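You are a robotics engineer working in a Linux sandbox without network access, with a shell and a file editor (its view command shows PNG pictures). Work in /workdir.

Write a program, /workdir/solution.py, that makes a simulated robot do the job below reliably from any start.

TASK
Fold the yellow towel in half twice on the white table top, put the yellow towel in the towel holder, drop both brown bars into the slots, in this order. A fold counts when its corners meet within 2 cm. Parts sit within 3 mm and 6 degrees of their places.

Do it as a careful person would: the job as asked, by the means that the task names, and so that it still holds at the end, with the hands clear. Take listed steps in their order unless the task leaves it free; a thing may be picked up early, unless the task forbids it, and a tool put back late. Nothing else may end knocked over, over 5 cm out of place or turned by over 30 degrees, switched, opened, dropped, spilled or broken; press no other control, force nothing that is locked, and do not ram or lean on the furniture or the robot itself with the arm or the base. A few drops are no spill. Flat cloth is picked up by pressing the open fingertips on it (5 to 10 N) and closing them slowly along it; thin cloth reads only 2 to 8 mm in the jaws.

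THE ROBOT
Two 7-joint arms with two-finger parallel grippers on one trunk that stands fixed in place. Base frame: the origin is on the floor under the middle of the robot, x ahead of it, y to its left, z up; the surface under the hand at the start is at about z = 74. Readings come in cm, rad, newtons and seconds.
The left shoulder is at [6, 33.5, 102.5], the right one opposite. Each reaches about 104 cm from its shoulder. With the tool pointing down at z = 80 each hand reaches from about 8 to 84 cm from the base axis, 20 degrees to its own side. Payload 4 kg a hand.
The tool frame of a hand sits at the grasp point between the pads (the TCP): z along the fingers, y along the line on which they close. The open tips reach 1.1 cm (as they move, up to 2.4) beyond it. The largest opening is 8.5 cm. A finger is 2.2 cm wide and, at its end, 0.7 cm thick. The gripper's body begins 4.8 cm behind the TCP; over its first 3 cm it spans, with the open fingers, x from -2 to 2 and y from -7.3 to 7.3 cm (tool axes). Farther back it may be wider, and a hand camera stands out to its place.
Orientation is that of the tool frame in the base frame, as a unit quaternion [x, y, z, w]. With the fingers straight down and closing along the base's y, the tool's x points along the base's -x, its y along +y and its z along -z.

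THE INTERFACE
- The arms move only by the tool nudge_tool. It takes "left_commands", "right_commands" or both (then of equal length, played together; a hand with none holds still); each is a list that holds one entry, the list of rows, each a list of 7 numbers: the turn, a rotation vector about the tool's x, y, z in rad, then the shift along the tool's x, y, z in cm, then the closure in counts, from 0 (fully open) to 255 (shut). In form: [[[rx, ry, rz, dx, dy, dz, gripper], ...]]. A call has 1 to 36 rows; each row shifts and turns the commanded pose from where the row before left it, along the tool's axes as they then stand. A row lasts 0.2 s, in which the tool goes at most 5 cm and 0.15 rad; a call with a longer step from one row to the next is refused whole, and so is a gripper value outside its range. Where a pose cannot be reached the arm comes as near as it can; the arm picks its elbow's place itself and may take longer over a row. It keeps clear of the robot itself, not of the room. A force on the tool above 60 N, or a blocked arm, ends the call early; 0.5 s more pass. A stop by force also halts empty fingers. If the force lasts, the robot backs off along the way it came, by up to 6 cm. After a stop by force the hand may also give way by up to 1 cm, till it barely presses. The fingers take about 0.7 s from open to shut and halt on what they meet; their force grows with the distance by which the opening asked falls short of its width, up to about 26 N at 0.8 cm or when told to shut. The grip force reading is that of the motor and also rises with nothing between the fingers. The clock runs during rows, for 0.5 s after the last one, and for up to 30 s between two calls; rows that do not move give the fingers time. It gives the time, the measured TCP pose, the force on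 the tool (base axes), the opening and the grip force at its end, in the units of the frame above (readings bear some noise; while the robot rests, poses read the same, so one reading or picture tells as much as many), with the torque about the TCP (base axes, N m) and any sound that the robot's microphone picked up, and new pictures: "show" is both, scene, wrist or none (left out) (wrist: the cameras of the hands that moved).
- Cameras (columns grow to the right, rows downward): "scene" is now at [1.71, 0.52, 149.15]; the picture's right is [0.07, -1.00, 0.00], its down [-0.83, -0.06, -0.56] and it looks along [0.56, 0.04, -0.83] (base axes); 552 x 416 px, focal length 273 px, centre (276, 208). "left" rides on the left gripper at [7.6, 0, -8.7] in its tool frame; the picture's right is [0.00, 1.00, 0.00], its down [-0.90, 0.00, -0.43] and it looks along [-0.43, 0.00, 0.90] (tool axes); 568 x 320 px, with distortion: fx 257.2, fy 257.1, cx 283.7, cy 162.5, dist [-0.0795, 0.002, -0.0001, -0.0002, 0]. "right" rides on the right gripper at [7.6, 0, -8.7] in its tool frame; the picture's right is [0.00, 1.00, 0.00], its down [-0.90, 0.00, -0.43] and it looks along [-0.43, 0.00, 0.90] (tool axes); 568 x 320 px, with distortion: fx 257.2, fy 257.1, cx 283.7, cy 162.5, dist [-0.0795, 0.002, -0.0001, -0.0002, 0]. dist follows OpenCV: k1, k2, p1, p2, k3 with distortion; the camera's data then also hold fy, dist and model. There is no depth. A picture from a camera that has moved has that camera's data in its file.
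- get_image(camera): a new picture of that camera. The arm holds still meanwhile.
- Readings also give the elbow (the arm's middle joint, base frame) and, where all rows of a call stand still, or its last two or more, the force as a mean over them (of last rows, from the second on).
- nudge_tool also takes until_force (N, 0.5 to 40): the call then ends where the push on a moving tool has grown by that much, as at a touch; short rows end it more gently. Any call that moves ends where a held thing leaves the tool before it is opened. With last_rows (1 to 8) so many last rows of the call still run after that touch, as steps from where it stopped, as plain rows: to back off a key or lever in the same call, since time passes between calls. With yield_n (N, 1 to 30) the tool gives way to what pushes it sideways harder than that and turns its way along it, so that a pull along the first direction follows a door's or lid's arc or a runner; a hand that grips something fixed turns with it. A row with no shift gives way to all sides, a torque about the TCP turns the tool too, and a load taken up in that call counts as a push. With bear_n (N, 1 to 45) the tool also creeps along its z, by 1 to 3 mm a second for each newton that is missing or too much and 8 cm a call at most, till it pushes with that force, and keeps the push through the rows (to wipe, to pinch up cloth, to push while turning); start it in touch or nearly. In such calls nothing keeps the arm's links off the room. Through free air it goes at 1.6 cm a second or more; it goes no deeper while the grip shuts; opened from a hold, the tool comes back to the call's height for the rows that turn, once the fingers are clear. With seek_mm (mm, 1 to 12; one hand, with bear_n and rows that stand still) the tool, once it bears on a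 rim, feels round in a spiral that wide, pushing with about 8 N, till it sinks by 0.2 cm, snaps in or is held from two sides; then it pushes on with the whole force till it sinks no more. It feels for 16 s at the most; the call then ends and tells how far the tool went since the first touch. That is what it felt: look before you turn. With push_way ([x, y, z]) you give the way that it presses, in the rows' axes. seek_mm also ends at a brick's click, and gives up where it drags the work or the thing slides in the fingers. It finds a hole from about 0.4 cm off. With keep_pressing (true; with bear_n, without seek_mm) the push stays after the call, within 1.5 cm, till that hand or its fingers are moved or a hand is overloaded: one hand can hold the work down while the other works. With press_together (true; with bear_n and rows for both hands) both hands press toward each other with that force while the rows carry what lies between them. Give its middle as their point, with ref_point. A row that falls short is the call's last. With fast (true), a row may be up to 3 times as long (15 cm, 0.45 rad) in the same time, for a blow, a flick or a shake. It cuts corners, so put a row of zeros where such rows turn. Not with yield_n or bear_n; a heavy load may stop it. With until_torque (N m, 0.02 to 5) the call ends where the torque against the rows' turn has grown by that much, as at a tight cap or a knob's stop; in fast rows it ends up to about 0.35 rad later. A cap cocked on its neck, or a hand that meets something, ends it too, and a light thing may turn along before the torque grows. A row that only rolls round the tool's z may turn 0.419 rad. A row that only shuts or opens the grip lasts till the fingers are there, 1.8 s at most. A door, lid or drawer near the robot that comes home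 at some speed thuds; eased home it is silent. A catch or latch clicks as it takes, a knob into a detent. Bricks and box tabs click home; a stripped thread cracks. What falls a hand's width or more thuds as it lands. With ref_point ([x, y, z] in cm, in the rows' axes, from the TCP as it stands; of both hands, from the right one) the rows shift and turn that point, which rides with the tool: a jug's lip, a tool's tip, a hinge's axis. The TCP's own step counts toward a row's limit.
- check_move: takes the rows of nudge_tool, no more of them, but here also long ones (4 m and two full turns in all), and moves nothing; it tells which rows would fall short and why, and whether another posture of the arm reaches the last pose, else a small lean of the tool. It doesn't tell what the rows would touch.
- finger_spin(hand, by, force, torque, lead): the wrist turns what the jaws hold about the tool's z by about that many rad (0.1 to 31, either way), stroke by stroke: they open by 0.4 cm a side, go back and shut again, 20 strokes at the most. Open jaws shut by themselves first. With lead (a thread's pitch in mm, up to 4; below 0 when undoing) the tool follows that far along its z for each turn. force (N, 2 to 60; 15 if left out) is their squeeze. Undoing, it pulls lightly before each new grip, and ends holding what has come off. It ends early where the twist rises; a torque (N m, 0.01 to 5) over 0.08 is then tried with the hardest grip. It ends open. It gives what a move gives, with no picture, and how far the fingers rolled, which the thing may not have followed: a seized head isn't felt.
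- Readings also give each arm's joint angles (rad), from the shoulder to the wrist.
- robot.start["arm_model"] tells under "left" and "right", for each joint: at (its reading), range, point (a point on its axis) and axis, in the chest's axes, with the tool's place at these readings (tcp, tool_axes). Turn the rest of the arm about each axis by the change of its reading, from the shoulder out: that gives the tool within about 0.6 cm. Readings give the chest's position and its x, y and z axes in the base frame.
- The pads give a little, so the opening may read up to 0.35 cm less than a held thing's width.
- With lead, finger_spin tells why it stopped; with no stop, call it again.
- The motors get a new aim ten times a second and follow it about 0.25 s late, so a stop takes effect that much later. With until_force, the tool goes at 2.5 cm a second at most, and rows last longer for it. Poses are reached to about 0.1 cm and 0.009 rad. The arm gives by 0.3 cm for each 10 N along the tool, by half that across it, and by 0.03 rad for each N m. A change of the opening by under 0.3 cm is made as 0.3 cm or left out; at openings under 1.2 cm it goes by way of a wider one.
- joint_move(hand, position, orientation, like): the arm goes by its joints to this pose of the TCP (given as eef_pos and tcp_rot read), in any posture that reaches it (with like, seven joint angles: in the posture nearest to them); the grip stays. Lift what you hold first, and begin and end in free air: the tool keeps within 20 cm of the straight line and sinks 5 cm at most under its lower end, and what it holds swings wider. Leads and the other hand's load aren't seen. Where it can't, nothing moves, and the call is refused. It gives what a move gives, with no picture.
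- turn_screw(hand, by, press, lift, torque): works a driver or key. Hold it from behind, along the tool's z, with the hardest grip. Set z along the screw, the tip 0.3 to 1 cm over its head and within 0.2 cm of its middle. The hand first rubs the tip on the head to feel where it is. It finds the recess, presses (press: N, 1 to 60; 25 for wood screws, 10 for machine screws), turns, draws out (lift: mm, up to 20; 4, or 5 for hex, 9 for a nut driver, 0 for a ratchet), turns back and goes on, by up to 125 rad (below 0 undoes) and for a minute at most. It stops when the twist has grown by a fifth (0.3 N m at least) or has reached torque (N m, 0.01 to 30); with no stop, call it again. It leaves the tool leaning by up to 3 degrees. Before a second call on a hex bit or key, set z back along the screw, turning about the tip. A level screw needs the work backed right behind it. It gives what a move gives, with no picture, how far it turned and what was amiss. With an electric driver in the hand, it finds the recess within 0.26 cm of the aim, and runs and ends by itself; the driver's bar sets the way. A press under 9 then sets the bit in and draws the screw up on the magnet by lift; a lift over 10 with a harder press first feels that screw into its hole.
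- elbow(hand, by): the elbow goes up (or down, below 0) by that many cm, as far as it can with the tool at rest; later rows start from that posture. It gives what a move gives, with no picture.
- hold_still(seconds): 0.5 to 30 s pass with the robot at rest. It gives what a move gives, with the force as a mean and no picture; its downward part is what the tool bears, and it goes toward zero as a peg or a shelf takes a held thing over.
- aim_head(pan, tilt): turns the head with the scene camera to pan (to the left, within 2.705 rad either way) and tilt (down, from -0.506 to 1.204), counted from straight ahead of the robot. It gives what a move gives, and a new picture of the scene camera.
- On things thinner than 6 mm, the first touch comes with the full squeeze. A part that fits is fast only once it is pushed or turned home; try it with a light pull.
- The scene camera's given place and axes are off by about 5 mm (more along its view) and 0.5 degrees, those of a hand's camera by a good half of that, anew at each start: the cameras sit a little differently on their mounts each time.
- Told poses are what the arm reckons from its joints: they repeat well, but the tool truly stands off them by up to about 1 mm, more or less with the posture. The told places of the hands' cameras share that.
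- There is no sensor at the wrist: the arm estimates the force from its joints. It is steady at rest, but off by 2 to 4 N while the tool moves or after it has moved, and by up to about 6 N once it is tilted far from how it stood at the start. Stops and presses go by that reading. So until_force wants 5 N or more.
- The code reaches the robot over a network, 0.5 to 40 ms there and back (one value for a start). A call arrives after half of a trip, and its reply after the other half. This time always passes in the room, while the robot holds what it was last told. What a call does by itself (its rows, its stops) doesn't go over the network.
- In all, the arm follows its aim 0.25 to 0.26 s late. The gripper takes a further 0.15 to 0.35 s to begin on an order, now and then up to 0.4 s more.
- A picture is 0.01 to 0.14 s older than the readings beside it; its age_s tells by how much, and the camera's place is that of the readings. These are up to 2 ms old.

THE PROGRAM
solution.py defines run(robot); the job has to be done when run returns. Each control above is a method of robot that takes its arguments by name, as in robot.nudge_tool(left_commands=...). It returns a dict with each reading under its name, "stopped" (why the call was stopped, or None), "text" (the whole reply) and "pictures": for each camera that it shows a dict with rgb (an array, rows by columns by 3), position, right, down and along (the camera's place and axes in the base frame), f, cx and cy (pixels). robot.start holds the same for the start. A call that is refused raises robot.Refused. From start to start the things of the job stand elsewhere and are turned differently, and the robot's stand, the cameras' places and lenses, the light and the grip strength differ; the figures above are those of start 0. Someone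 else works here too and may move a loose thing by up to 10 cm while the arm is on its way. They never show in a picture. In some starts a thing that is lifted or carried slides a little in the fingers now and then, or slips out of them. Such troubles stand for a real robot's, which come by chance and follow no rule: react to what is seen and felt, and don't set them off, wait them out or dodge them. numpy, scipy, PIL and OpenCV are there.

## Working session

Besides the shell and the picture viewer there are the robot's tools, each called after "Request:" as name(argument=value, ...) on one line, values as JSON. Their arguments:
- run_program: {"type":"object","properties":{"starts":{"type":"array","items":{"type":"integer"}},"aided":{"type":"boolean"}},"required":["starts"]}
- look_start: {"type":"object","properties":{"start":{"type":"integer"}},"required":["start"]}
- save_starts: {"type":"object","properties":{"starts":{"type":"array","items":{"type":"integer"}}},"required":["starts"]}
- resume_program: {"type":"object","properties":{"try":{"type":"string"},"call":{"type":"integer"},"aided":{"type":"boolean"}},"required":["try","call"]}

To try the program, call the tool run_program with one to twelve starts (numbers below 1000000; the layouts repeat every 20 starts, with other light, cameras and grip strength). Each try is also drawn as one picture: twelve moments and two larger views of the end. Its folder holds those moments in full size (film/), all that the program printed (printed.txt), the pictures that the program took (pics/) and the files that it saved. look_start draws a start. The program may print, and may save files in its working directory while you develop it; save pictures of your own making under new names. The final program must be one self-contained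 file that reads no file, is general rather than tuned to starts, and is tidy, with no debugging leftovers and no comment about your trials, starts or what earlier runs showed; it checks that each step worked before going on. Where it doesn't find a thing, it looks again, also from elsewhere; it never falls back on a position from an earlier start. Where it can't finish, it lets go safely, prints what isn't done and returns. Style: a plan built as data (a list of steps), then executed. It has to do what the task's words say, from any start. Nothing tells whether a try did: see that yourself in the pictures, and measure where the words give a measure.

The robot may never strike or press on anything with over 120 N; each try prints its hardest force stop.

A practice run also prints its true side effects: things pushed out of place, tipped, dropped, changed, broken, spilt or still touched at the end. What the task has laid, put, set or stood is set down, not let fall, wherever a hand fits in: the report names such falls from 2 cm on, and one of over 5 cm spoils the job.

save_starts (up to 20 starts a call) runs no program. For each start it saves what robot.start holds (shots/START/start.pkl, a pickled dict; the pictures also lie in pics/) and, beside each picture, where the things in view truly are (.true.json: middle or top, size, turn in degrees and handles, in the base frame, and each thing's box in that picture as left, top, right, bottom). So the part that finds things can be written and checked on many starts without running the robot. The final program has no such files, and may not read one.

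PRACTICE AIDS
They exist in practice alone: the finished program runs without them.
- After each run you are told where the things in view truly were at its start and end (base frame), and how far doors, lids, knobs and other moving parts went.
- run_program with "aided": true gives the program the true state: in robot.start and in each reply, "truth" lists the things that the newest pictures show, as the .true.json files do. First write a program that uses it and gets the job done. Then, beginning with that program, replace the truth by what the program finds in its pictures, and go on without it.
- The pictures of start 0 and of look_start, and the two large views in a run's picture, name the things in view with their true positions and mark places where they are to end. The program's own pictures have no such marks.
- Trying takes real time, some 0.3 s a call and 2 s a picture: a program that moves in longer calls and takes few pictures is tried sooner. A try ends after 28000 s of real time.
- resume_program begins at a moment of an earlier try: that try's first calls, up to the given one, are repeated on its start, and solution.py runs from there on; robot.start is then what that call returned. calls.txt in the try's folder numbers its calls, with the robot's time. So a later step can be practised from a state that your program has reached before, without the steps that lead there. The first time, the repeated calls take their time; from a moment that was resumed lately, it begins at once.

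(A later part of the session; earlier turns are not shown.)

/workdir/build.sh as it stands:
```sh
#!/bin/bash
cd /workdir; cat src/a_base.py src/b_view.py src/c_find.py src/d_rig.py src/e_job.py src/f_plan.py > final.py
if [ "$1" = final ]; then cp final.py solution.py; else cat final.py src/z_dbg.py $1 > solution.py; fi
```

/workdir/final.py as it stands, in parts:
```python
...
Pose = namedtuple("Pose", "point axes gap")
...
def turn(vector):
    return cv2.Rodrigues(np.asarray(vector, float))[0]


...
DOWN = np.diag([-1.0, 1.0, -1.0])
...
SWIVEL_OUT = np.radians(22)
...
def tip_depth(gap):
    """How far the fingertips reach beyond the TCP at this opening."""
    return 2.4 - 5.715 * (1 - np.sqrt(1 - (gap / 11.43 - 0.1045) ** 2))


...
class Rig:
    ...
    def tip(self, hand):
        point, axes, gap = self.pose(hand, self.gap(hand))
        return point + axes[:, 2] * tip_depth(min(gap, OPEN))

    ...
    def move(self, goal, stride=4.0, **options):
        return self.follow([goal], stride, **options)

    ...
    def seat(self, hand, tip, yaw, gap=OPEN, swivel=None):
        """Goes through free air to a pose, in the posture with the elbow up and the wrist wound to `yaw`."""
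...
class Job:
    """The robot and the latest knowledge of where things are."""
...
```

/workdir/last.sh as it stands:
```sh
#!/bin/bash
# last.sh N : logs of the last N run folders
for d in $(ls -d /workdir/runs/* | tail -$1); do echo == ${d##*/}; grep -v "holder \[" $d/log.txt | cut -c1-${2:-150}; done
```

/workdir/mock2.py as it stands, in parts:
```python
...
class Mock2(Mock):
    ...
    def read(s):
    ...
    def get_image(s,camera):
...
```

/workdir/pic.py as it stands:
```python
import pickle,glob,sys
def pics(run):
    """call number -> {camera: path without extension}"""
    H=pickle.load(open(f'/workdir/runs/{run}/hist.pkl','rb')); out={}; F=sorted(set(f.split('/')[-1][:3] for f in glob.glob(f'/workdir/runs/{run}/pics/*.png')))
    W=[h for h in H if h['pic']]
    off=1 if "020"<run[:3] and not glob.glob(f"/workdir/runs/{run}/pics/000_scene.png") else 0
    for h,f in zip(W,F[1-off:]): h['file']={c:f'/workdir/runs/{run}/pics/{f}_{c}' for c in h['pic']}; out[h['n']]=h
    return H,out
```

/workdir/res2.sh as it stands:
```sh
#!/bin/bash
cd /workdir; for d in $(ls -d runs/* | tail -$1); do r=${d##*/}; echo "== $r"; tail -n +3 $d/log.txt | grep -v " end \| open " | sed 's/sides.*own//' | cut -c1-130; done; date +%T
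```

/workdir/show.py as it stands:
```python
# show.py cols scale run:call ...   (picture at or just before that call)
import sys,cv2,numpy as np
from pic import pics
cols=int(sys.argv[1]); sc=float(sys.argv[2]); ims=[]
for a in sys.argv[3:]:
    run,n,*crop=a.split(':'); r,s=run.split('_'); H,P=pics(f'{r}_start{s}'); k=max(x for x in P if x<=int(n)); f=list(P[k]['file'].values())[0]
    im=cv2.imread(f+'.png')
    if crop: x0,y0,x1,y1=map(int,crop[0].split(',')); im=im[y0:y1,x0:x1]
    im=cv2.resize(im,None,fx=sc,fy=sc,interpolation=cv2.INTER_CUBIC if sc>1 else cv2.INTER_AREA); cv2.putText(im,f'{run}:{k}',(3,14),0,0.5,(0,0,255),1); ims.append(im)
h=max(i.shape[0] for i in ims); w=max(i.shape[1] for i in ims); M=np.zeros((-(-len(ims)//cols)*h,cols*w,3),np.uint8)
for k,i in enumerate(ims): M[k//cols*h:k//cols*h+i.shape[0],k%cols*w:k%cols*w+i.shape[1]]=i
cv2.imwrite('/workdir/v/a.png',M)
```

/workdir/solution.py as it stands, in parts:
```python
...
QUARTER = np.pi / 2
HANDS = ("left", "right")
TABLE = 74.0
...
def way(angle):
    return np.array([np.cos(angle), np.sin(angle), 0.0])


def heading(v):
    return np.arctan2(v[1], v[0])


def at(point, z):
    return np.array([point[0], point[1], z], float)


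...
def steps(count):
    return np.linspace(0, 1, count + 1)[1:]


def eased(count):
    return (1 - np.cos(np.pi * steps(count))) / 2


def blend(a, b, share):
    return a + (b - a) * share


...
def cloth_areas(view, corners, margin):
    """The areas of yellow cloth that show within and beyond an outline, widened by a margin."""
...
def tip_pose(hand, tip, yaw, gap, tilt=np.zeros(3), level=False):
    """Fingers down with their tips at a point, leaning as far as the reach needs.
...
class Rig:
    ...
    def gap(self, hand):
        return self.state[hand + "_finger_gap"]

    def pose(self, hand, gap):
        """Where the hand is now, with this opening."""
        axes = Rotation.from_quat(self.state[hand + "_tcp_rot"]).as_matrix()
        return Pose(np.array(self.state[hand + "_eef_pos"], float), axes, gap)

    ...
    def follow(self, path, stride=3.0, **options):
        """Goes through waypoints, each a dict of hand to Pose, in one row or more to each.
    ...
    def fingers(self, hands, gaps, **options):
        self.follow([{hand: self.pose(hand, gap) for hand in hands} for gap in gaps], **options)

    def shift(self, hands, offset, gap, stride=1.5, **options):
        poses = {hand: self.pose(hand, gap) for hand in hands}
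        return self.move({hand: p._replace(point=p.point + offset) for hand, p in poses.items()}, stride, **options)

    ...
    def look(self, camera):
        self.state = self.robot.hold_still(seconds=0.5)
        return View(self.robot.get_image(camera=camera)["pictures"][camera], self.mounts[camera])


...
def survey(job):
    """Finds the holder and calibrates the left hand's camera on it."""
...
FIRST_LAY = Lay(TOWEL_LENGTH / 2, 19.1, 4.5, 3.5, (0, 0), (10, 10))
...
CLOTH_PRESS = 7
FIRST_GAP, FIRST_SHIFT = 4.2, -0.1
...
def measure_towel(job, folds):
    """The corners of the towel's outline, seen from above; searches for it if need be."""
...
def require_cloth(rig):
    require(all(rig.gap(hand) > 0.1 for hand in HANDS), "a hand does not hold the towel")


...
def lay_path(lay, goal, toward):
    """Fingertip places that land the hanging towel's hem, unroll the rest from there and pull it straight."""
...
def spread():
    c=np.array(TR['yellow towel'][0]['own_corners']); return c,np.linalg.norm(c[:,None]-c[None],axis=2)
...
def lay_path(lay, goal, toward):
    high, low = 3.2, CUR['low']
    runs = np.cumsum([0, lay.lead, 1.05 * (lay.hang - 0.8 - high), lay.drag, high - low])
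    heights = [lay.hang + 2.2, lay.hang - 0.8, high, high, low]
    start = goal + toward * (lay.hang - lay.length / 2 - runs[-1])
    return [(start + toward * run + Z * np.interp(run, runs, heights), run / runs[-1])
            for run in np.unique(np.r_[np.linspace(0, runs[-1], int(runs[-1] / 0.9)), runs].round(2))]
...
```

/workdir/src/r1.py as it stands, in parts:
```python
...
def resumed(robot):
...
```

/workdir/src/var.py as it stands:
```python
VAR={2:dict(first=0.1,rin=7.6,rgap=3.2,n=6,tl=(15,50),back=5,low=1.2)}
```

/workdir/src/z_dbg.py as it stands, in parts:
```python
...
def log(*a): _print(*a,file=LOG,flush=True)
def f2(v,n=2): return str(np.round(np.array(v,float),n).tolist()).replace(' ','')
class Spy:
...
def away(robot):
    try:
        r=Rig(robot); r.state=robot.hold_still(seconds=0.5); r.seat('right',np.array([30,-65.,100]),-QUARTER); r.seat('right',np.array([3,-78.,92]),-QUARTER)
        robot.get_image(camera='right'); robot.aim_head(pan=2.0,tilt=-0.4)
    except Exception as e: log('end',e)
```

Request:
resume_program(try="029_start24", call=47, aided=true)

```text
start 24: the program ran to its end; ended at 159 s after 37 calls; force stops 0; side effects: none; picture: runs/046_start24/film.png
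truly, at the start (base frame, cm): yellow towel middle [45.0, -6.5, 74.1], its own corners [[59.6, 14.3, 74.1], [30.4, 14.3, 74.1], [30.4, -27.1, 74.1], [59.7, -27.4, 74.1]], 99% lying open; white table top top [58.5, -26.5, 74.0], turned 90.0 degrees; towel holder top [44.0, 30.5, 74.8], turned 90.0 degrees; holder bar middle [41.3, -28.9, 75.0], turned 180.0 degrees; holder bar middle [40.6, -39.2, 75.0], turned 151.0 degrees; towel holder middle [44.0, 30.5, 77.0], turned -90.0 degrees; teal mailer left inner wall middle [38.5, -48.8, 74.1], turned to 0.0 degrees (shut 90.0, open 0.0); teal mailer left wall top middle [38.5, -51.7, 74.1], turned to 0.0 degrees (shut 90.0, open 0.0); teal mailer left back ear middle [46.4, -55.4, 74.1], turned to 0.0 degrees (shut 90.0, open 0.0); teal mailer left outer wall middle [38.5, -54.7, 74.1], turned to -0.0 degrees (shut 90.0, open 0.0)
truly, at the end (base frame, cm): yellow towel middle [53.6, 4.3, 75.2], its own corners [[40.0, 9.9, 74.2], [41.3, 10.1, 74.1], [57.1, -0.1, 74.1], [55.1, 13.1, 74.1]], 29% lying open; white table top top [58.5, -26.5, 74.0], turned 90.0 degrees; towel holder top [44.0, 30.5, 74.8], turned 90.0 degrees; holder bar middle [41.3, -28.9, 75.0], turned 180.0 degrees; holder bar middle [40.6, -39.2, 75.0], turned 151.0 degrees; teal mailer right front ear middle [30.6, -76.6, 74.1], turned to -0.0 degrees (shut 90.0, open 0.0); towel holder middle [44.0, 30.5, 77.0], turned -90.0 degrees; teal mailer front wall middle [30.5, -66.0, 74.1], turned to 0.0 degrees (shut 90.0, open 0.0); teal mailer right outer wall middle [38.5, -77.2, 74.1], turned to -0.0 degrees (shut 90.0, open 0.0); teal mailer right wall top middle [38.5, -80.2, 74.1], turned to 0.0 degrees (shut 90.0, open 0.0); teal mailer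 right inner wall middle [38.5, -83.2, 74.1], turned to 0.0 degrees (shut 90.0, open 0.0); teal mailer middle [38.5, -66.0, 74.1], turned -90.0 degrees
truly, parts that move: teal mailer left inner wall turns from 90 (shut) to 0 (open) degrees: 0 at the start, 0 to 0 on the way, 0 at the end; teal mailer left wall top turns from 90 (shut) to 0 (open) degrees: 0 at the start, 0 to 0 on the way, 0 at the end; teal mailer left back ear turns from 90 (shut) to 0 (open) degrees: 0 at the start, 0 to 0 on the way, 0 at the end; teal mailer left outer wall turns from 90 (shut) to 0 (open) degrees: -0 at the start, -0 to -0 on the way, -0 at the end; teal mailer left front ear turns from 90 (shut) to 0 (open) degrees: -0 at the start, -0 to -0 on the way, -0 at the end; teal mailer left lid wing turns from 90 (shut) to 0 (open) degrees: 0 at the start, 0 to 0 on the way, 0 at the end; teal mailer back wall turns from 90 (shut) to 0 (open) degrees: -0 at the start, -0 to -0 on the way, -0 at the end; teal mailer front wall turns from 90 (shut) to 0 (open) degrees: 0 at the start, 0 to 0 on the way, 0 at the end
```

Request:
resume_program(try="029_start30", call=47, aided=true)

```text
start 30: the program ran to its end; ended at 160 s after 37 calls; force stops 0; side effects: none; picture: runs/047_start30/film.png
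truly, at the start (base frame, cm): yellow towel middle [49.3, -10.2, 74.1], its own corners [[62.6, 11.5, 74.1], [33.4, 9.6, 74.1], [36.0, -31.7, 74.1], [65.3, -30.1, 74.1]], 100% lying open; white table top top [63.5, -31.5, 74.0], turned 90.0 degrees; towel holder top [49.0, 25.5, 74.8], turned 90.0 degrees; holder bar middle [46.4, -37.8, 75.0], turned -172.0 degrees; holder bar middle [46.1, -45.6, 75.0], turned -175.0 degrees; towel holder middle [49.0, 25.5, 77.0], turned -90.0 degrees; teal mailer left inner wall middle [43.5, -53.8, 74.1], turned to 0.0 degrees (shut 90.0, open 0.0); teal mailer left wall top middle [43.5, -56.8, 74.1], turned to 0.0 degrees (shut 90.0, open 0.0); teal mailer left outer wall middle [43.5, -59.7, 74.1], turned to -0.0 degrees (shut 90.0, open 0.0); teal mailer left front ear middle [35.6, -60.4, 74.1], turned to -0.0 degrees (shut 90.0, open 0.0); teal mailer left back ear middle [51.4, -60.4, 74.1], turned to 0.0 degrees (shut 90.0, open 0.0)
truly, at the end (base frame, cm): yellow towel middle [53.7, -0.4, 75.2], its own corners [[40.7, 5.0, 74.1], [42.4, 1.1, 74.5], [52.3, -0.8, 74.1], [60.7, 8.6, 74.1]], 32% lying open; white table top top [63.5, -31.5, 74.0], turned 90.0 degrees; towel holder top [49.0, 25.5, 74.8], turned 90.0 degrees; holder bar middle [46.4, -37.8, 75.0], turned -172.0 degrees; holder bar middle [46.1, -45.6, 75.0], turned -175.0 degrees; towel holder middle [49.0, 25.5, 77.0], turned -90.0 degrees; teal mailer right front ear middle [35.6, -81.6, 74.1], turned to -0.0 degrees (shut 90.0, open 0.0); teal mailer front wall middle [35.5, -71.0, 74.1], turned to 0.0 degrees (shut 90.0, open 0.0); teal mailer right outer wall middle [43.5, -82.3, 74.1], turned to -0.0 degrees (shut 90.0, open 0.0)
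truly, parts that move: teal mailer left inner wall turns from 90 (shut) to 0 (open) degrees: 0 at the start, 0 to 0 on the way, 0 at the end; teal mailer left wall top turns from 90 (shut) to 0 (open) degrees: 0 at the start, 0 to 0 on the way, 0 at the end; teal mailer left outer wall turns from 90 (shut) to 0 (open) degrees: -0 at the start, -0 to -0 on the way, -0 at the end; teal mailer left front ear turns from 90 (shut) to 0 (open) degrees: -0 at the start, -0 to -0 on the way, -0 at the end; teal mailer left back ear turns from 90 (shut) to 0 (open) degrees: 0 at the start, 0 to 0 on the way, 0 at the end; teal mailer left lid wing turns from 90 (shut) to 0 (open) degrees: 0 at the start, 0 to 0 on the way, 0 at the end; teal mailer front wall turns from 90 (shut) to 0 (open) degrees: 0 at the start, 0 to 0 on the way, 0 at the end; teal mailer right front ear turns from 90 (shut) to 0 (open) degrees: -0 at the start, -0 to -0 on the way, -0 at the end
```

```bash
cd /workdir && ./res2.sh 2; python3 show.py 3 0.8 046_24:13 046_24:18 046_24:20 047_30:13 047_30:18 047_30:20
```

```text
== 046_start24
 #4 towel  [[0.4,-0.6,-0.2],[1.1,-30.2,-0.2],[0.0,-30.0,-0.2]] F1 0.7 1.1 M 30.2 top 75.5
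   #13 left shut 0.27
   #18 gaps 0.27 0.24 7.4 4.9
   #20 hang [[12.3,10.3,-3.5],[7.1,-4.0,-3.4],[0.5,-0.1,-0.1]] gaps 0.27 0.24 6.6 4.9
 #32 towel  [[15.1,3.2,-0.1],[17.1,-10.0,-0.1],[1.3,0.2,-0.1]] F1 15.4 18.8 M 19.8 top 78.0
== 047_start30
 #4 towel  [[0.3,0.0,-0.1],[0.7,-29.5,-0.1],[0.2,-30.0,0.1]] F1 0.3 0.7 M 30.0 top 75.2
   #13 left shut 0.28
   #18 gaps 0.28 0.2 6.0 40.9
   #20 hang [[12.9,10.7,-3.7],[6.3,-3.4,-3.7],[0.0,-0.3,-0.1]] gaps 0.28 0.2 6.1 40.8
 #32 towel  [[20.0,3.6,0.0],[11.6,-5.8,0.0],[1.7,-3.9,0.4]] F1 20.3 10.1 M 20.3 top 77.7
21:33:30
```

```bash
cd /workdir && cat > src/x10.py <<'E'
def run(robot):
    global SPY
    SPY=Spy(robot); job=Job(SPY); rig=job.rig
    def P(h,x,y,yaw,lx,ty,g):
        ax=turn(X*np.radians(-ty))@turn(Y*np.radians(lx))@turn(Z*np.radians(yaw))@DOWN
        return {h:Pose(np.array([x,y,95.])-ax[:,2]*tip_depth(g),ax,g)}
    rig.seat('right',np.array([30,-20,95.]),0.0); 
    for yawl,g,cases in ((0,4.2,[(0,0,0,0),(0,-10,0,0),(0,-20,0,0)]),(180,0.3,[(0,0,0,1.3),(0,-15,0,1.3),(0,-25,0,1.3),(10,-25,0,1.3),(0,-15,15,1.3),(0,-15,25,1.3),(0,0,35,2.2),(0,0,45,2.2)])):
        rig.seat('left',np.array([50,0,95.]),np.radians(yawl),g,swivel=SWIVEL_OUT)
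        for ll,lr,ty,d in cases:
          try:
            rig.move(P('right',28,-d,0,lr,-ty,g)); rig.move(P('left',50,0,yawl,ll,ty,g))
            rig.move(P('right',34 if yawl else 30,-d,0,lr,-ty,g))
            rig.move(P('right',50,-d,0,lr,-ty,g),0.5,until_force=6)
            t=rig.state['text']; log((yawl,ll,lr,ty,d),f2(rig.tip('left')-rig.tip('right'),1),rig.state['stopped'],[l[:140] for l in t.split('\n') if 'row' in l or 'arm' in l][:2]); robot.get_image(camera='scene')
            rig.move(P('right',28,-d,0,lr,-ty,g))
          except Exception as e: log((yawl,ll,lr,ty,d),'ERR',e)
    away(robot)
E
./build.sh src/x10.py
```

```text
(no output)
```

Request:
run_program(starts=[0])

```text
start 0: the program ran to its end; ended at 149 s after 77 calls; force stops 0; side effects: none; picture: runs/048_start0/film.png
truly, at the start (base frame, cm): yellow towel middle [60.0, -1.5, 74.1], its own corners [[74.6, 19.3, 74.1], [45.4, 19.3, 74.1], [45.4, -22.1, 74.1], [74.7, -22.4, 74.1]], 99% lying open; white table top top [73.5, -21.5, 74.0], turned 90.0 degrees; towel holder top [59.0, 35.5, 74.8], turned 90.0 degrees; holder bar middle [58.5, -27.9, 75.0], turned -179.0 degrees; holder bar middle [60.3, -37.7, 75.0], turned 179.0 degrees; towel holder middle [59.0, 35.5, 77.0], turned -90.0 degrees; teal mailer left inner wall middle [53.5, -43.8, 74.1], turned to 0.0 degrees (shut 90.0, open 0.0); teal mailer left wall top middle [53.5, -46.7, 74.1], turned to 0.0 degrees (shut 90.0, open 0.0); teal mailer left outer wall middle [53.5, -49.7, 74.1], turned to -0.0 degrees (shut 90.0, open 0.0); teal mailer left front ear middle [45.6, -50.4, 74.1], turned to -0.0 degrees (shut 90.0, open 0.0); teal mailer left back ear middle [61.4, -50.4, 74.1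], turned to 0.0 degrees (shut 90.0, open 0.0); teal mailer left lid wing middle [69.6, -51.6, 74.1], turned to 0.0 degrees (shut 90.0, open 0.0)
truly, at the end (base frame, cm): yellow towel middle [60.0, -1.5, 74.1], its own corners [[74.6, 19.3, 74.1], [45.4, 19.3, 74.1], [45.4, -22.1, 74.1], [74.7, -22.4, 74.1]], 99% lying open; white table top top [73.5, -21.5, 74.0], turned 90.0 degrees; towel holder top [59.0, 35.5, 74.8], turned 90.0 degrees; holder bar middle [58.5, -27.9, 75.0], turned -179.0 degrees; holder bar middle [60.3, -37.7, 75.0], turned 179.0 degrees; towel holder middle [59.0, 35.5, 77.0], turned -90.0 degrees
truly, parts that move: teal mailer left inner wall turns from 90 (shut) to 0 (open) degrees: 0 at the start, 0 to 0 on the way, 0 at the end; teal mailer left wall top turns from 90 (shut) to 0 (open) degrees: 0 at the start, 0 to 0 on the way, 0 at the end; teal mailer left outer wall turns from 90 (shut) to 0 (open) degrees: -0 at the start, -0 to -0 on the way, -0 at the end; teal mailer left front ear turns from 90 (shut) to 0 (open) degrees: -0 at the start, -0 to -0 on the way, -0 at the end; teal mailer left back ear turns from 90 (shut) to 0 (open) degrees: 0 at the start, 0 to 0 on the way, 0 at the end; teal mailer left lid wing turns from 90 (shut) to 0 (open) degrees: 0 at the start, 0 to 0 on the way, 0 at the end; teal mailer front wall turns from 90 (shut) to 0 (open) degrees: 0 at the start, 0 to 0 on the way, 0 at the end; teal mailer right front ear turns from 90 (shut) to 0 (open) degrees: -0 at the start, -0 to -0 on the way, -0 at the end
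```

```bash
cd /workdir && grep -v "#" runs/048_start0/log.txt | cut -c1-330; ls runs/048_start0/pics | head -30
```

```text
(0, 0, 0, 0, 0) [14.7,0.1,-0.1] stopped in row 13 (right hand): the force on the tool changed by as much as was asked (hand on the other arm); the commanded pose now lies on the row's line, as far along as the tool got ['stopped in row 13 (right hand): the force on the tool changed by as much as was asked (hand on the other arm)
(0, 0, -10, 0, 0) [12.7,0.1,-0.0] stopped in row 17 (right hand): the force on the tool changed by as much as was asked (hand on the other arm); the commanded pose now lies on the row's line, as far along as the tool got ['stopped in row 17 (right hand): the force on the tool changed by as much as was asked (hand on the other ar
(0, 0, -20, 0, 0) [10.6,0.0,-0.0] stopped in row 21 (right hand): the force on the tool changed by as much as was asked (hand on the other arm); the commanded pose now lies on the row's line, as far along as the tool got ['stopped in row 21 (right hand): the force on the tool changed by as much as was asked (hand on the other ar
(180, 0, 0, 0, 1.3) [10.4,1.4,-0.0] stopped in row 15 (right hand): the force on the tool changed by as much as was asked (hand on the other arm); the commanded pose now lies on the row's line, as far along as the tool got ['right hand out of reach, approached as far as the arm can: row 14 (row 14: the arm would meet the other a
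(180, 0, -15, 0, 1.3) [7.5,1.3,0.0] stopped in row 20 (right hand): the force on the tool changed by as much as was asked (hand on the other arm); the commanded pose now lies on the row's line, as far along as the tool got ['stopped in row 20 (right hand): the force on the tool changed by as much as was asked (hand on the other 
(180, 0, -25, 0, 1.3) [5.3,1.3,-0.2] stopped in row 25 (right hand): the force on the tool changed by as much as was asked (hand on the other arm); the commanded pose now lies on the row's line, as far along as the tool got ['stopped in row 25 (right hand): the force on the tool changed by as much as was asked (hand on the other
(180, 10, -25, 0, 1.3) [3.3,1.3,-0.0] stopped in row 28 (right hand): the force on the tool changed by as much as was asked (hand on the other arm); the commanded pose now lies on the row's line, as far along as the tool got ['stopped in row 28 (right hand): the force on the tool changed by as much as was asked (hand on the othe
(180, 0, -15, 15, 1.3) [1.6,1.5,0.0] stopped in row 31 (right hand): the force on the tool changed by as much as was asked (hand on the other arm); the commanded pose now lies on the row's line, as far along as the tool got ['stopped in row 31 (right hand): the force on the tool changed by as much as was asked (hand on the other
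(180, 0, -15, 25, 1.3) [1.3,1.4,0.0] stopped in row 32 (right hand): the force on the tool changed by as much as was asked (hand on the other arm); the commanded pose now lies on the row's line, as far along as the tool got ['stopped in row 32 (right hand): the force on the tool changed by as much as was asked (hand on the other
(180, 0, 0, 35, 2.2) [-0.0,2.3,-0.0] None []
(180, 0, 0, 45, 2.2) [0.0,2.1,-0.1] None []
000_left.json
000_left.png
000_right.json
000_right.png
000_scene.json
000_scene.png
010_scene.json
010_scene.png
017_scene.json
017_scene.png
024_scene.json
024_scene.png
034_scene.json
034_scene.png
041_scene.json
041_scene.png
048_scene.json
048_scene.png
055_scene.json
055_scene.png
062_scene.json
062_scene.png
069_scene.json
069_scene.png
077_scene.json
077_scene.png
084_scene.json
084_scene.png
091_right.json
091_right.png
```

```bash
cd /workdir && cat > src/x11.py <<'E'
D=dict(a=5.6,b=9.4,lean=15,d=1.4,k=1.3,t0=(-18,20),t1=(-8,40),t2=15,pre=0.8,pull=0.4,n=8,f1=1,low=1.1,over=0.,short=0.,dx=0.,T=0,dz=0.,drag=3.5)
def hand_pose(hand,tip,yaw,lean,tilt,gap):
    return tip_pose(hand,tip,yaw,gap,tilt=Rotation.from_matrix(turn(tilt)@turn(way(yaw+QUARTER)*-lean)).as_rotvec())
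def peek(rig,w,cams=('right',)):
    for c in cams: rig.robot.get_image(camera=c)
    c,d=spread(); log('   #%d'%SPY.n,w,f2(c[[3,2,1]]-c[0],1),'c0',f2(c[0],1),'top',TR['yellow towel'][0]['top_z'],'g',rig.gap('left'),rig.gap('right'))
def book(job,W):
    rig=job.rig; R=np.radians
    far_left, near_left, near_right, far_right = corners = measure_towel(job, 0)
    angle = heading(far_left - near_left + far_right - near_right); u=way(angle)
    mid=job.towel + way(angle + QUARTER) * FIRST_SHIFT
    a,b=W['a'],W['b']
    L0=np.arcsin(abs(tip_pose('left',at(mid+u*a,TABLE),angle,4.2,level=True).axes[2,0])); leans=dict(left=L0,right=L0+R(W['lean'])); log('   lean',np.degrees(L0))
    def flat(p,ang,gap,out=0,tilts=(0,0)):
        return {h:hand_pose(h,p+way(ang)*s,ang,leans[h],way(ang)*R(t),gap) for h,s,t in zip(HANDS,(a+out/2,-b-out/2),tilts)}
    rig.seat('right',at(mid-[16,20,0],TABLE+21),angle); rig.seat('left',at(mid+u*a+Y*3,TABLE+18),angle,swivel=SWIVEL_OUT)
    rig.move(flat(at(mid,TABLE+10),angle,FIRST_GAP)); log('   hover',cloth_areas(rig.look('left'),corners,2.0))
    rig.move(flat(at(mid,TABLE+1.2),angle,FIRST_GAP),2.0); rig.fingers(HANDS,[FIRST_GAP]*8,bear_n=CLOTH_PRESS)
    sg=dict(left=1,right=-1); P={h:rig.pose(h,0) for h in HANDS}
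    def row(out,g,dz=0): return {h:Pose(p.point+u*sg[h]*out/2+Z*dz,p.axes,g) for h,p in P.items()}
    rig.follow([row(W['pre']*s,FIRST_GAP) for s in steps(4)]+[row(W['pre']+W['pull']*s,blend(FIRST_GAP,1.2,s)) for s in steps(W['n'])]+[row(W['pre']+W['pull'],0)],bear_n=CLOTH_PRESS)
    P={h:rig.pose(h,0) for h in HANDS}; rig.follow([row(0,0,0.1)]*6); require_cloth(rig); peek(rig,'shut',('left','right'))
    grow=W['pre']+W['pull']; H=TABLE+24
    rig.follow([flat(at(mid,blend(TABLE+0.3,H,s)),angle,0,grow) for s in steps(10)]); peek(rig,'hang',('right','scene'))
    lay=FIRST_LAY._replace(drag=W['drag']); goal=job.bench-Y*1.0; here=at(mid,H)
    if W['f1']:
        path=lay_path(lay,goal,-Y); p0=at(path[0][0],H)
        rig.follow([flat(blend(here,p0,s),angle*(1-s),0,grow) for s in eased(12)]+[flat(blend(p0,path[0][0],s),0,0,grow) for s in steps(3)]+[flat(p,0,0,grow) for p,_ in path]); peek(rig,'F1',('scene',))
        here=at(goal+Y*4,H); e=path[-1][0]; angle=0
        rig.follow([flat(blend(e,here,s)-Y*4*np.sin(np.pi*s),0,0,grow) for s in steps(12)])
    S=at(goal+X*7.5+Y*6,H); d=W['d']
    rig.follow([flat(blend(here,S,s),angle*(1-s),0,grow*(1-s)) for s in eased(10)]); peek(rig,'hang',('scene',))
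    def half(S,phi,tilts,raise_=0,d=d):
        s=phi/np.pi
        return dict(left=hand_pose('left',S+way(phi)*(a-W['dx']*s)+Y*d*s+Z*(raise_+W['dz']*s),phi,leans['left'],way(phi)*R(-tilts[0]),0),right=hand_pose('right',S-X*b,0,leans['right'],X*R(tilts[1]),0))
    t0,t1=np.array(W['t0'],float),np.array(W['t1'],float)
    rig.follow([half(S,np.pi*s,t0*[np.clip((s-0.45)/0.3,0,1),np.clip(s/0.5,0,1)]) for s in steps(32)]); peek(rig,'book',('left','right','scene'))
    path=lay_path(lay,goal+X*7.5,-Y); path=[(p+Z*(W['low']-0.9)*(s>0.9),s) for p,s in path]
    rig.follow([half(blend(S,path[0][0],s),np.pi,t0) for s in eased(12)]+[half(p,np.pi,blend(t0,t1,s**2),d*W['k']*np.clip((s-0.15)/0.5,0,1)) for p,s in path]); peek(rig,'end',('left','scene'))
    def free(h,back):
        p=rig.pose(h,0); j=p.axes[:,1]
        def row(g,b): return {h:Pose(p.point+(Z*abs(j[2])-Y*abs(j[1])*(h=='right'))*max(g-0.3,0)/2-p.axes[:,2]*b,p.axes,g) for h in [h]}
        rig.follow([row(1.4,0),row(1.9,0),row(1.9,0)]+[row(1.9,b) for b in np.arange(1,back+.1)])
    free('right',6); rig.shift(['right'],np.array([-8,-12,8.]),1.9,2.0); peek(rig,'right off',('left',))
    e=path[-1][0]-Y*W['over']
    rig.follow([{'left':half(e,np.pi,(blend(t1[0],W['t2'],s),0),d*W['k']*(1-s)+0.3*s,d*(1-s))['left']} for s in steps(6)]); peek(rig,'left down',('left',))
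    free('left',6); rig.shift(['left'],Z*6,1.9); job.towel=goal
def run(robot):
    W=dict(D,**VAR)
    if robot.start['t']>1: job,name=resumed(robot)
    else:
        global SPY
        SPY=Spy(robot); job=Job(SPY); survey(job)
    log('VAR',VAR)
    try: book(job,W); measure_towel(job,2)
    except (Trouble,robot.Refused) as e: log('trouble',e)
    pickle.dump(HIST,open('hist.pkl','wb')); away(robot)
E
cat > var2.sh <<'E'
#!/bin/bash
cd /workdir; echo "VAR=dict($1)" > src/var.py; ./build.sh "src/r1.py src/var.py src/x11.py"; python3 -c "import ast;ast.parse(open('solution.py').read())"; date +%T
E
chmod +x var2.sh; ./var2.sh ""; cat mock2.py | head -80; ls
```

```text
21:40:45
"""kinematic mock with a flat-colour renderer"""
import pickle,sys,copy,numpy as np,cv2
from scipy.spatial.transform import Rotation as Rot
from mock import Mock
from truthlib import truth
from camlib import project
Z=np.array([0,0,1.])
def D(a): return np.array([np.cos(a),np.sin(a),0])
def box(c,a,sx,sy,z0,z1):
    u,v=D(a)*sx/2,D(a+np.pi/2)*sy/2; c=np.array([c[0],c[1],0]); q=[c+u+v,c-u+v,c-u-v,c+u-v]
    return [[p+Z*z1 for p in q]]+[[q[i]+Z*z0,q[i-1]+Z*z0,q[i-1]+Z*z1,q[i]+Z*z1] for i in range(4)]
class Mock2(Mock):
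    def __init__(s,n):
        T=truth(n); s.H=[np.array(T['towel holder'][0]['centre']),0.]; s.tw=np.array(T['yellow towel'][0]['own_corners']); s.folds=0
        s.bars=[[np.array(b['centre']),np.radians(b['yaw'])] for b in T['holder bar']]; s.held={}; s.cloth=False; s.hooks=[]; s.calls=0
        super().__init__(n); s.cams=pickle.load(open(f'/workdir/shots/{n}/start.pkl','rb'))['pictures']; s.low=99
    def tip(s,h): p,R,_=s.A[h].fk(s.q[h]); return p+2.4*R[:,2],R
    def read(s):
        s.calls+=1
        for f in s.hooks: f(s)
        r=super().read(); r['pictures']={}
        for h in s.A:
            t,R=s.tip(h)
            if h in s.held:
                k,o,da=s.held[h]; s.bars[k]=[t+R@o,np.arctan2(R[1,0],R[0,0])+da]
                if s.g[h]>2: del s.held[h]
            elif s.g[h]<1:
                for k,(c,a) in enumerate(s.bars):
                    l=R.T@(c-t)
                    if abs(l[0])<11 and abs(l[1])<1.2 and abs(l[2])<1.3: l[1]=0; s.held[h]=(k,l,0)
            if h in s.held: r[h+'_finger_gap']=1.7
        tl,tr=s.tip('left')[0],s.tip('right')[0]
        if max(s.g.values())<1 and not s.held and tl[2]<77: s.cloth=True
        if s.cloth and min(s.g.values())>1.5:
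            s.cloth=False; s.folds+=1; u=(tl-tr)*[1,1,0]; u/=np.linalg.norm(u); d=np.cross(u,Z); m=(tl+tr)/2
            hang,L,W=[(19.1,21,29.5),(13.1,15,21),(11.25,15,21)][min(s.folds,3)-1]; c=m-d*(hang-L/2); c[2]=74.2+0.8*(s.folds>2)
            s.tw=np.array([c+a*u*W/2+b*d*L/2 for a,b in((1,1),(1,-1),(-1,-1),(-1,1))])
        for h in s.A:
            if h not in s.held and not s.cloth and s.g[h]<1: r[h+'_finger_gap']=0.0
        r['truth']=[dict(name='yellow towel',centre=s.tw.mean(0).tolist(),corners=s.tw.tolist(),own_corners=s.tw.tolist(),top_z=0),dict(name='towel holder',centre=s.H[0].tolist(),yaw=np.degrees(s.H[1]))]+[dict(name='holder bar',centre=c.tolist(),yaw=round(np.degrees(a),1),tilt=0) for c,a in s.bars]
        return r
    def get_image(s,camera):
        r=s.read(); c={k:(np.array(v,float) if k in('position','right','down','along') else v) for k,v in s.cams[camera].items()}
        if camera!='scene':
            p,R,_=s.A[camera].fk(s.q[camera]); c.update(position=p+R@[7.6,0,-8.7],right=R@[0,1,0],down=R@[-.9028,0,-.43],along=R@[-.43,0,.9028])
        im=np.full(c['rgb'].shape,170,np.uint8); H,a=s.H; F=[(f,(150,127,94)) for f in box(H,a,30.6,23.6,74,74.8)]
        if not s.cloth: F.append((list(s.tw),(188,154,55)))
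        G=[]
        for k in(1,-1):
            G+=box(H+D(a)*14.9*k,a,.8,23.6,74,77)+box(H+D(a+np.pi/2)*11.4*k,a,30.6,.8,74,77)
            for x in(-7.1,-4.9,4.9,7.1): G+=box(H+D(a+np.pi/2)*11.4*k+D(a)*x,a,1.2,.8,77,80)
        F+=[(f,(150,127,94)) for f in G]
        for m,b in s.bars: F+=[(f,(80,61,53)) for f in box(m,b,21.6,1.8,m[2]-1,m[2]+1)+box(m,b,24.2,.8,m[2]-1,m[2]+1)]
        for f,col in F:
            P=np.vstack([np.linspace(f[i-1],f[i],12) for i in range(4)]); d=P-c['position']; z=d@c['along']
            P=P[(z>1)&(np.linalg.norm(d,axis=1)<2.1*z)]
            if len(P)>2: cv2.fillPoly(im,[np.int32(np.round(project(c,P)*16))],col,cv2.LINE_8,4)
        c['rgb']=np.uint8(np.clip(cv2.GaussianBlur(im,(0,0),0.7)+np.random.normal(0,2,im.shape),0,255)); r['pictures']={camera:c}; return r
if __name__=='__main__':
    import solution as S
    for n in map(int,sys.argv[1:]):
        M=Mock2(n); out=[]; att=S.attempt
        def A(job,step):
            ok=att(job,step); w=M.worst
            if w['clear']<12 or w['ey']>M.H[0][1]+8 or w['lim']<0.15 or w['tilt']>40: out.append('%s[c%.0f ey%.0f %s:%.1f t%.0f]'%(step.action.__name__,w['clear'],w['ey']-M.H[0][1],w.get('joint'),w['lim'],w['tilt']))
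            M.reset(); return ok
        S.attempt=A; S.run(M); S.attempt=att
        print(n,M.H[0][:2],'t',round(M.t),'calls',M.calls,[np.round(c-M.H[0],2).tolist() for c,a in M.bars],*out,flush=True)
build.sh
camlib.py
col.py
dry.py
exp.py
f1.py
final.py
fitik.py
hist.pkl
kin.py
last.sh
lg.py
lg2.py
lg3.py
lib0.py
lib1.py
lib2.py
lib3.py
lib4.py
lib5.py
lib6.py
log.txt
mkres.py
mkres2.py
mock.py
mock2.py
mont.py
off.py
pic.py
pics
res.sh
res2.sh
runs
seg.py
shots
show.py
solution.py
src
start0
t1.py
t10.py
t11.py
t12.py
t13.py
t14.py
t15.py
t16.py
t17.py
t18.py
t19.py
t2.py
t20.py
t21.py
t22.py
t3.py
t4.py
t5.py
t6.py
t7.py
t8.py
t9.py
truthlib.py
v
var.sh
var2.sh
```

Request:
resume_program(try="029_start24", call=23, aided=true)

```text
start 24: the program ran to its end; ended at 148 s after 50 calls; force stops 0; side effects: none; picture: runs/049_start24/film.png
truly, at the start (base frame, cm): yellow towel middle [45.0, -6.5, 74.1], its own corners [[59.6, 14.3, 74.1], [30.4, 14.3, 74.1], [30.4, -27.1, 74.1], [59.7, -27.4, 74.1]], 99% lying open; white table top top [58.5, -26.5, 74.0], turned 90.0 degrees; towel holder top [44.0, 30.5, 74.8], turned 90.0 degrees; holder bar middle [41.3, -28.9, 75.0], turned 180.0 degrees; holder bar middle [40.6, -39.2, 75.0], turned 151.0 degrees; towel holder middle [44.0, 30.5, 77.0], turned -90.0 degrees; teal mailer left inner wall middle [38.5, -48.8, 74.1], turned to 0.0 degrees (shut 90.0, open 0.0); teal mailer left wall top middle [38.5, -51.7, 74.1], turned to 0.0 degrees (shut 90.0, open 0.0); teal mailer left back ear middle [46.4, -55.4, 74.1], turned to 0.0 degrees (shut 90.0, open 0.0); teal mailer left outer wall middle [38.5, -54.7, 74.1], turned to -0.0 degrees (shut 90.0, open 0.0)
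truly, at the end (base frame, cm): yellow towel middle [50.1, -0.7, 74.4], its own corners [[43.2, 8.9, 74.4], [42.3, 9.2, 74.3], [43.1, 8.9, 74.1], [45.1, 10.3, 75.4]], 27% lying open; white table top top [58.5, -26.5, 74.0], turned 90.0 degrees; towel holder top [44.0, 30.5, 74.8], turned 90.0 degrees; holder bar middle [41.3, -28.9, 75.0], turned 180.0 degrees; holder bar middle [40.6, -39.2, 75.0], turned 151.0 degrees; teal mailer right front ear middle [30.6, -76.6, 74.1], turned to -0.0 degrees (shut 90.0, open 0.0); teal mailer front wall middle [30.5, -66.0, 74.1], turned to 0.0 degrees (shut 90.0, open 0.0); towel holder middle [44.0, 30.5, 77.0], turned -90.0 degrees; teal mailer right outer wall middle [38.5, -77.2, 74.1], turned to -0.0 degrees (shut 90.0, open 0.0); teal mailer right wall top middle [38.5, -80.2, 74.1], turned to 0.0 degrees (shut 90.0, open 0.0); teal mailer left front ear middle [30.6, -55.4, 74.1], turned to -0.0 degrees (shut 90.0, open 0.0); teal mailer right inner wall middle [38.5, -83.2, 74.1], turned to 0.0 degrees (shut 90.0, open 0.0); teal mailer middle [38.5, -66.0, 74.1], turned -90.0 degrees
truly, parts that move: teal mailer left inner wall turns from 90 (shut) to 0 (open) degrees: 0 at the start, 0 to 0 on the way, 0 at the end; teal mailer left wall top turns from 90 (shut) to 0 (open) degrees: 0 at the start, 0 to 0 on the way, 0 at the end; teal mailer left back ear turns from 90 (shut) to 0 (open) degrees: 0 at the start, 0 to 0 on the way, 0 at the end; teal mailer left outer wall turns from 90 (shut) to 0 (open) degrees: -0 at the start, -0 to -0 on the way, -0 at the end; teal mailer left front ear turns from 90 (shut) to 0 (open) degrees: -0 at the start, -0 to -0 on the way, -0 at the end; teal mailer left lid wing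 turns from 90 (shut) to 0 (open) degrees: 0 at the start, 0 to 0 on the way, 0 at the end; teal mailer front wall turns from 90 (shut) to 0 (open) degrees: 0 at the start, 0 to 0 on the way, 0 at the end; teal mailer back wall turns from 90 (shut) to 0 (open) degrees: -0 at the start, -0 to -0 on the way, -0 at the end
```

```bash
cd /workdir && ./last.sh 1 170
```

```text
== 049_start24
029_24:23
VAR {}
 #4 towel sides [28.4,41.6,30.1,41.5] mid-err [-0.0,-0.0] own [[0.1,-41.7,0.0],[-29.2,-41.4,0.0],[-29.2,0.0,0.0]] F1 41.7 41.4 M 51.0 top 75.0
   lean 0.0
   hover (np.float64(790.65), np.float64(0.09))
   #15 shut [[-1.1,-38.3,0.0],[-30.4,-37.5,0.0],[-29.9,0.2,0.0]] c0 [60.3,12.4,74.1] top 76.0 g 0.19 0.19
   #18 hang [[-0.2,0.9,-0.1],[-25.0,2.4,1.0],[-25.1,2.5,1.0]] c0 [55.4,-8.8,77.3] top 99.1 g 0.19 0.19
   #21 F1 [[-0.9,-0.3,0.1],[-23.9,-1.4,0.0],[-23.3,0.3,0.0]] c0 [58.7,9.5,74.1] top 76.3 g 0.19 0.19
   #24 hang [[-0.6,0.3,0.0],[-25.4,0.4,0.6],[-25.6,0.6,0.6]] c0 [68.7,4.6,77.9] top 99.6 g 0.19 0.19
   #28 book [[0.5,-0.6,-0.5],[-3.6,-1.9,0.1],[-4.4,-1.4,0.6]] c0 [46.3,6.8,78.3] top 99.4 g 0.19 0.19
   #32 end [[1.9,1.5,1.0],[-0.2,-0.2,-0.3],[-1.0,0.1,-0.1]] c0 [43.3,9.3,74.4] top 78.3 g 0.19 0.19
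   #35 right off [[1.9,1.5,1.0],[-0.2,-0.2,-0.3],[-1.0,0.1,-0.1]] c0 [43.3,9.3,74.4] top 78.3 g 0.19 1.89
   #37 left down [[1.8,1.4,1.1],[-0.2,0.0,-0.3],[-1.0,0.3,-0.1]] c0 [43.3,8.9,74.4] top 76.7 g 0.19 1.89
 #45 towel sides [15.4,21.5,14.4,20.9] mid-err [0.2,0.5] own [[1.9,1.4,1.0],[-0.1,0.0,-0.3],[-0.9,0.3,-0.1]] F1 2.6 0.9 M 3.2 top 75.8
```

```bash
cd /workdir && python3 show.py 3 0.9 049_24:14 049_24:15 049_24:17 049_24:18 049_24:21 049_24:24 049_24:28 049_24:32 049_24:45
```

```text
(no output)
```

View /workdir/v/a.png

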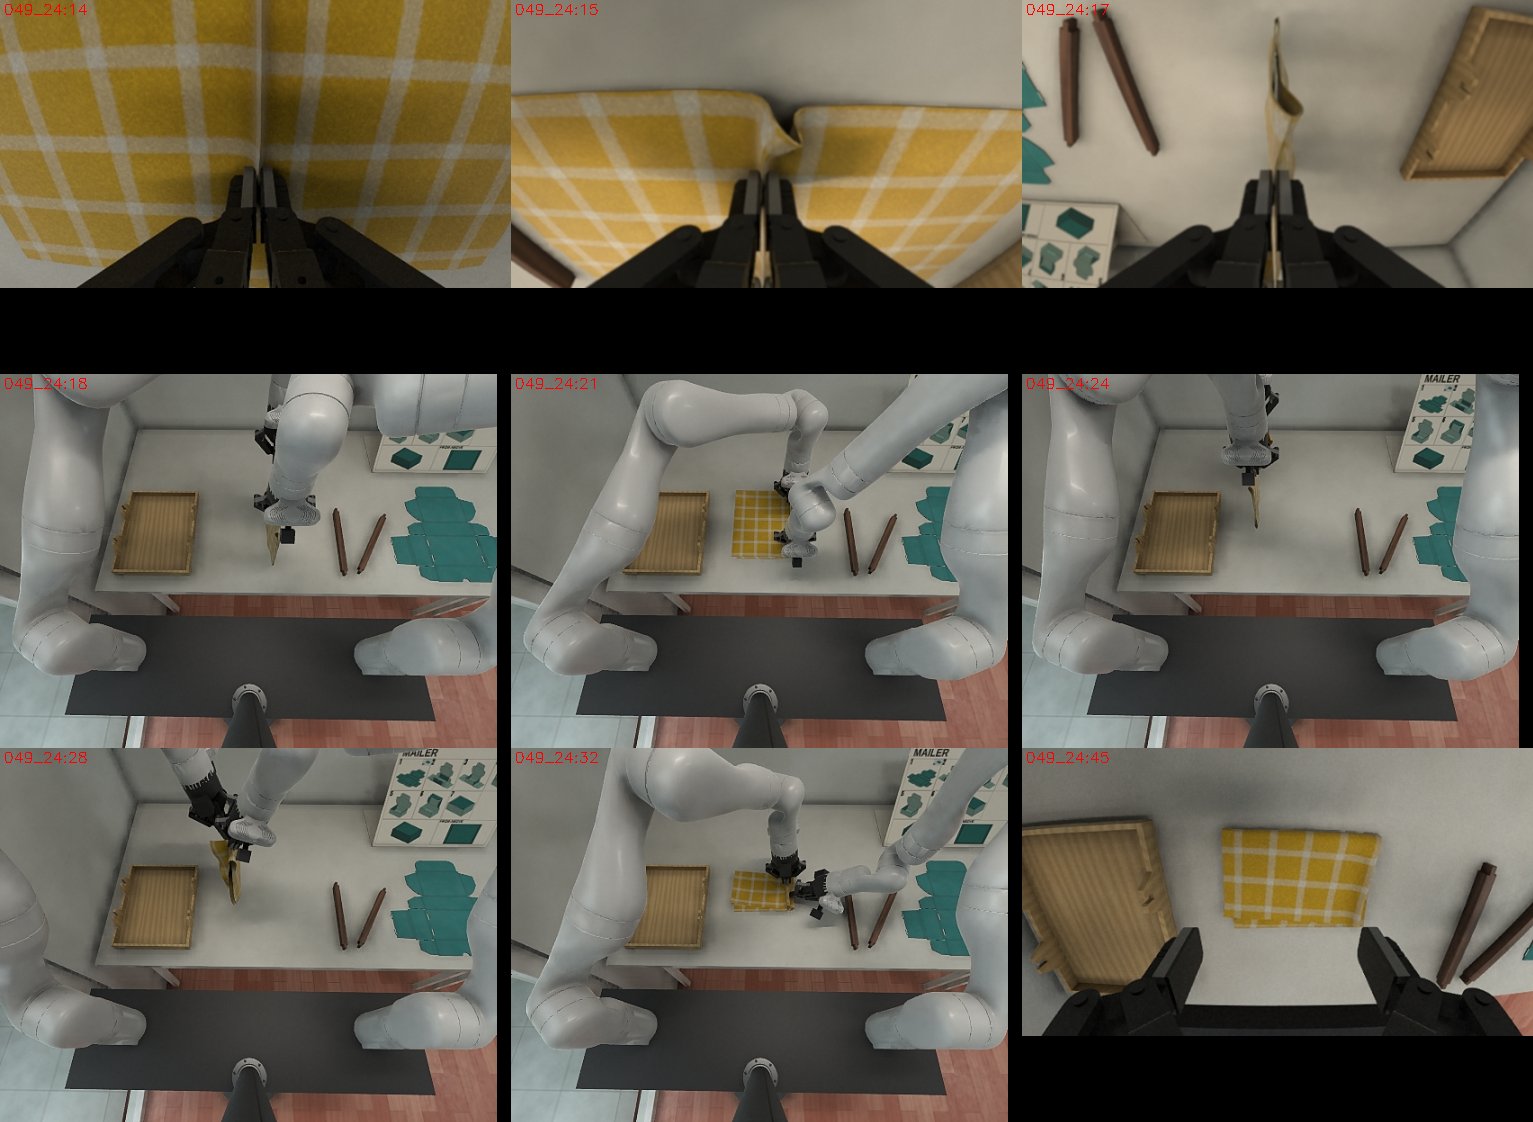

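```bash
cd /workdir && ./var2.sh "a=7.5,b=11.25"
```

```text
21:44:47
```

Request:
resume_program(try="029_start24", call=23, aided=true)

```text
start 24: the program ran to its end; ended at 146 s after 50 calls; force stops 0; side effects: none; picture: runs/050_start24/film.png
truly, at the start (base frame, cm): yellow towel middle [45.0, -6.5, 74.1], its own corners [[59.6, 14.3, 74.1], [30.4, 14.3, 74.1], [30.4, -27.1, 74.1], [59.7, -27.4, 74.1]], 99% lying open; white table top top [58.5, -26.5, 74.0], turned 90.0 degrees; towel holder top [44.0, 30.5, 74.8], turned 90.0 degrees; holder bar middle [41.3, -28.9, 75.0], turned 180.0 degrees; holder bar middle [40.6, -39.2, 75.0], turned 151.0 degrees; towel holder middle [44.0, 30.5, 77.0], turned -90.0 degrees; teal mailer left inner wall middle [38.5, -48.8, 74.1], turned to 0.0 degrees (shut 90.0, open 0.0); teal mailer left wall top middle [38.5, -51.7, 74.1], turned to 0.0 degrees (shut 90.0, open 0.0); teal mailer left back ear middle [46.4, -55.4, 74.1], turned to 0.0 degrees (shut 90.0, open 0.0); teal mailer left outer wall middle [38.5, -54.7, 74.1], turned to -0.0 degrees (shut 90.0, open 0.0)
truly, at the end (base frame, cm): yellow towel middle [49.5, -0.4, 74.4], its own corners [[43.5, 9.5, 74.5], [40.9, 9.2, 74.3], [41.6, 9.1, 74.1], [44.6, 10.2, 74.9]], 27% lying open; white table top top [58.5, -26.5, 74.0], turned 90.0 degrees; towel holder top [44.0, 30.5, 74.8], turned 90.0 degrees; holder bar middle [41.3, -28.9, 75.0], turned 180.0 degrees; holder bar middle [40.6, -39.2, 75.0], turned 151.0 degrees; teal mailer right front ear middle [30.6, -76.6, 74.1], turned to -0.0 degrees (shut 90.0, open 0.0); teal mailer front wall middle [30.5, -66.0, 74.1], turned to 0.0 degrees (shut 90.0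, open 0.0); towel holder middle [44.0, 30.5, 77.0], turned -90.0 degrees; teal mailer right outer wall middle [38.5, -77.2, 74.1], turned to -0.0 degrees (shut 90.0, open 0.0); teal mailer right wall top middle [38.5, -80.2, 74.1], turned to 0.0 degrees (shut 90.0, open 0.0); teal mailer left front ear middle [30.6, -55.4, 74.1], turned to -0.0 degrees (shut 90.0, open 0.0); teal mailer right inner wall middle [38.5, -83.2, 74.1], turned to 0.0 degrees (shut 90.0, open 0.0); teal mailer middle [38.5, -66.0, 74.1], turned -90.0 degrees
truly, parts that move: teal mailer left inner wall turns from 90 (shut) to 0 (open) degrees: 0 at the start, 0 to 0 on the way, 0 at the end; teal mailer left wall top turns from 90 (shut) to 0 (open) degrees: 0 at the start, 0 to 0 on the way, 0 at the end; teal mailer left back ear turns from 90 (shut) to 0 (open) degrees: 0 at the start, 0 to 0 on the way, 0 at the end; teal mailer left outer wall turns from 90 (shut) to 0 (open) degrees: -0 at the start, -0 to -0 on the way, -0 at the end; teal mailer left front ear turns from 90 (shut) to 0 (open) degrees: -0 at the start, -0 to -0 on the way, -0 at the end; teal mailer left lid wing turns from 90 (shut) to 0 (open) degrees: 0 at the start, 0 to 0 on the way, 0 at the end; teal mailer front wall turns from 90 (shut) to 0 (open) degrees: 0 at the start, 0 to 0 on the way, 0 at the end; teal mailer back wall turns from 90 (shut) to 0 (open) degrees: -0 at the start, -0 to -0 on the way, -0 at the end
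```

```bash
cd /workdir && ./var2.sh "a=9.4,b=9.4,lean=10,d=2.4,t0=(-33,36),t1=(-22,48)"
```

```text
21:48:33
```

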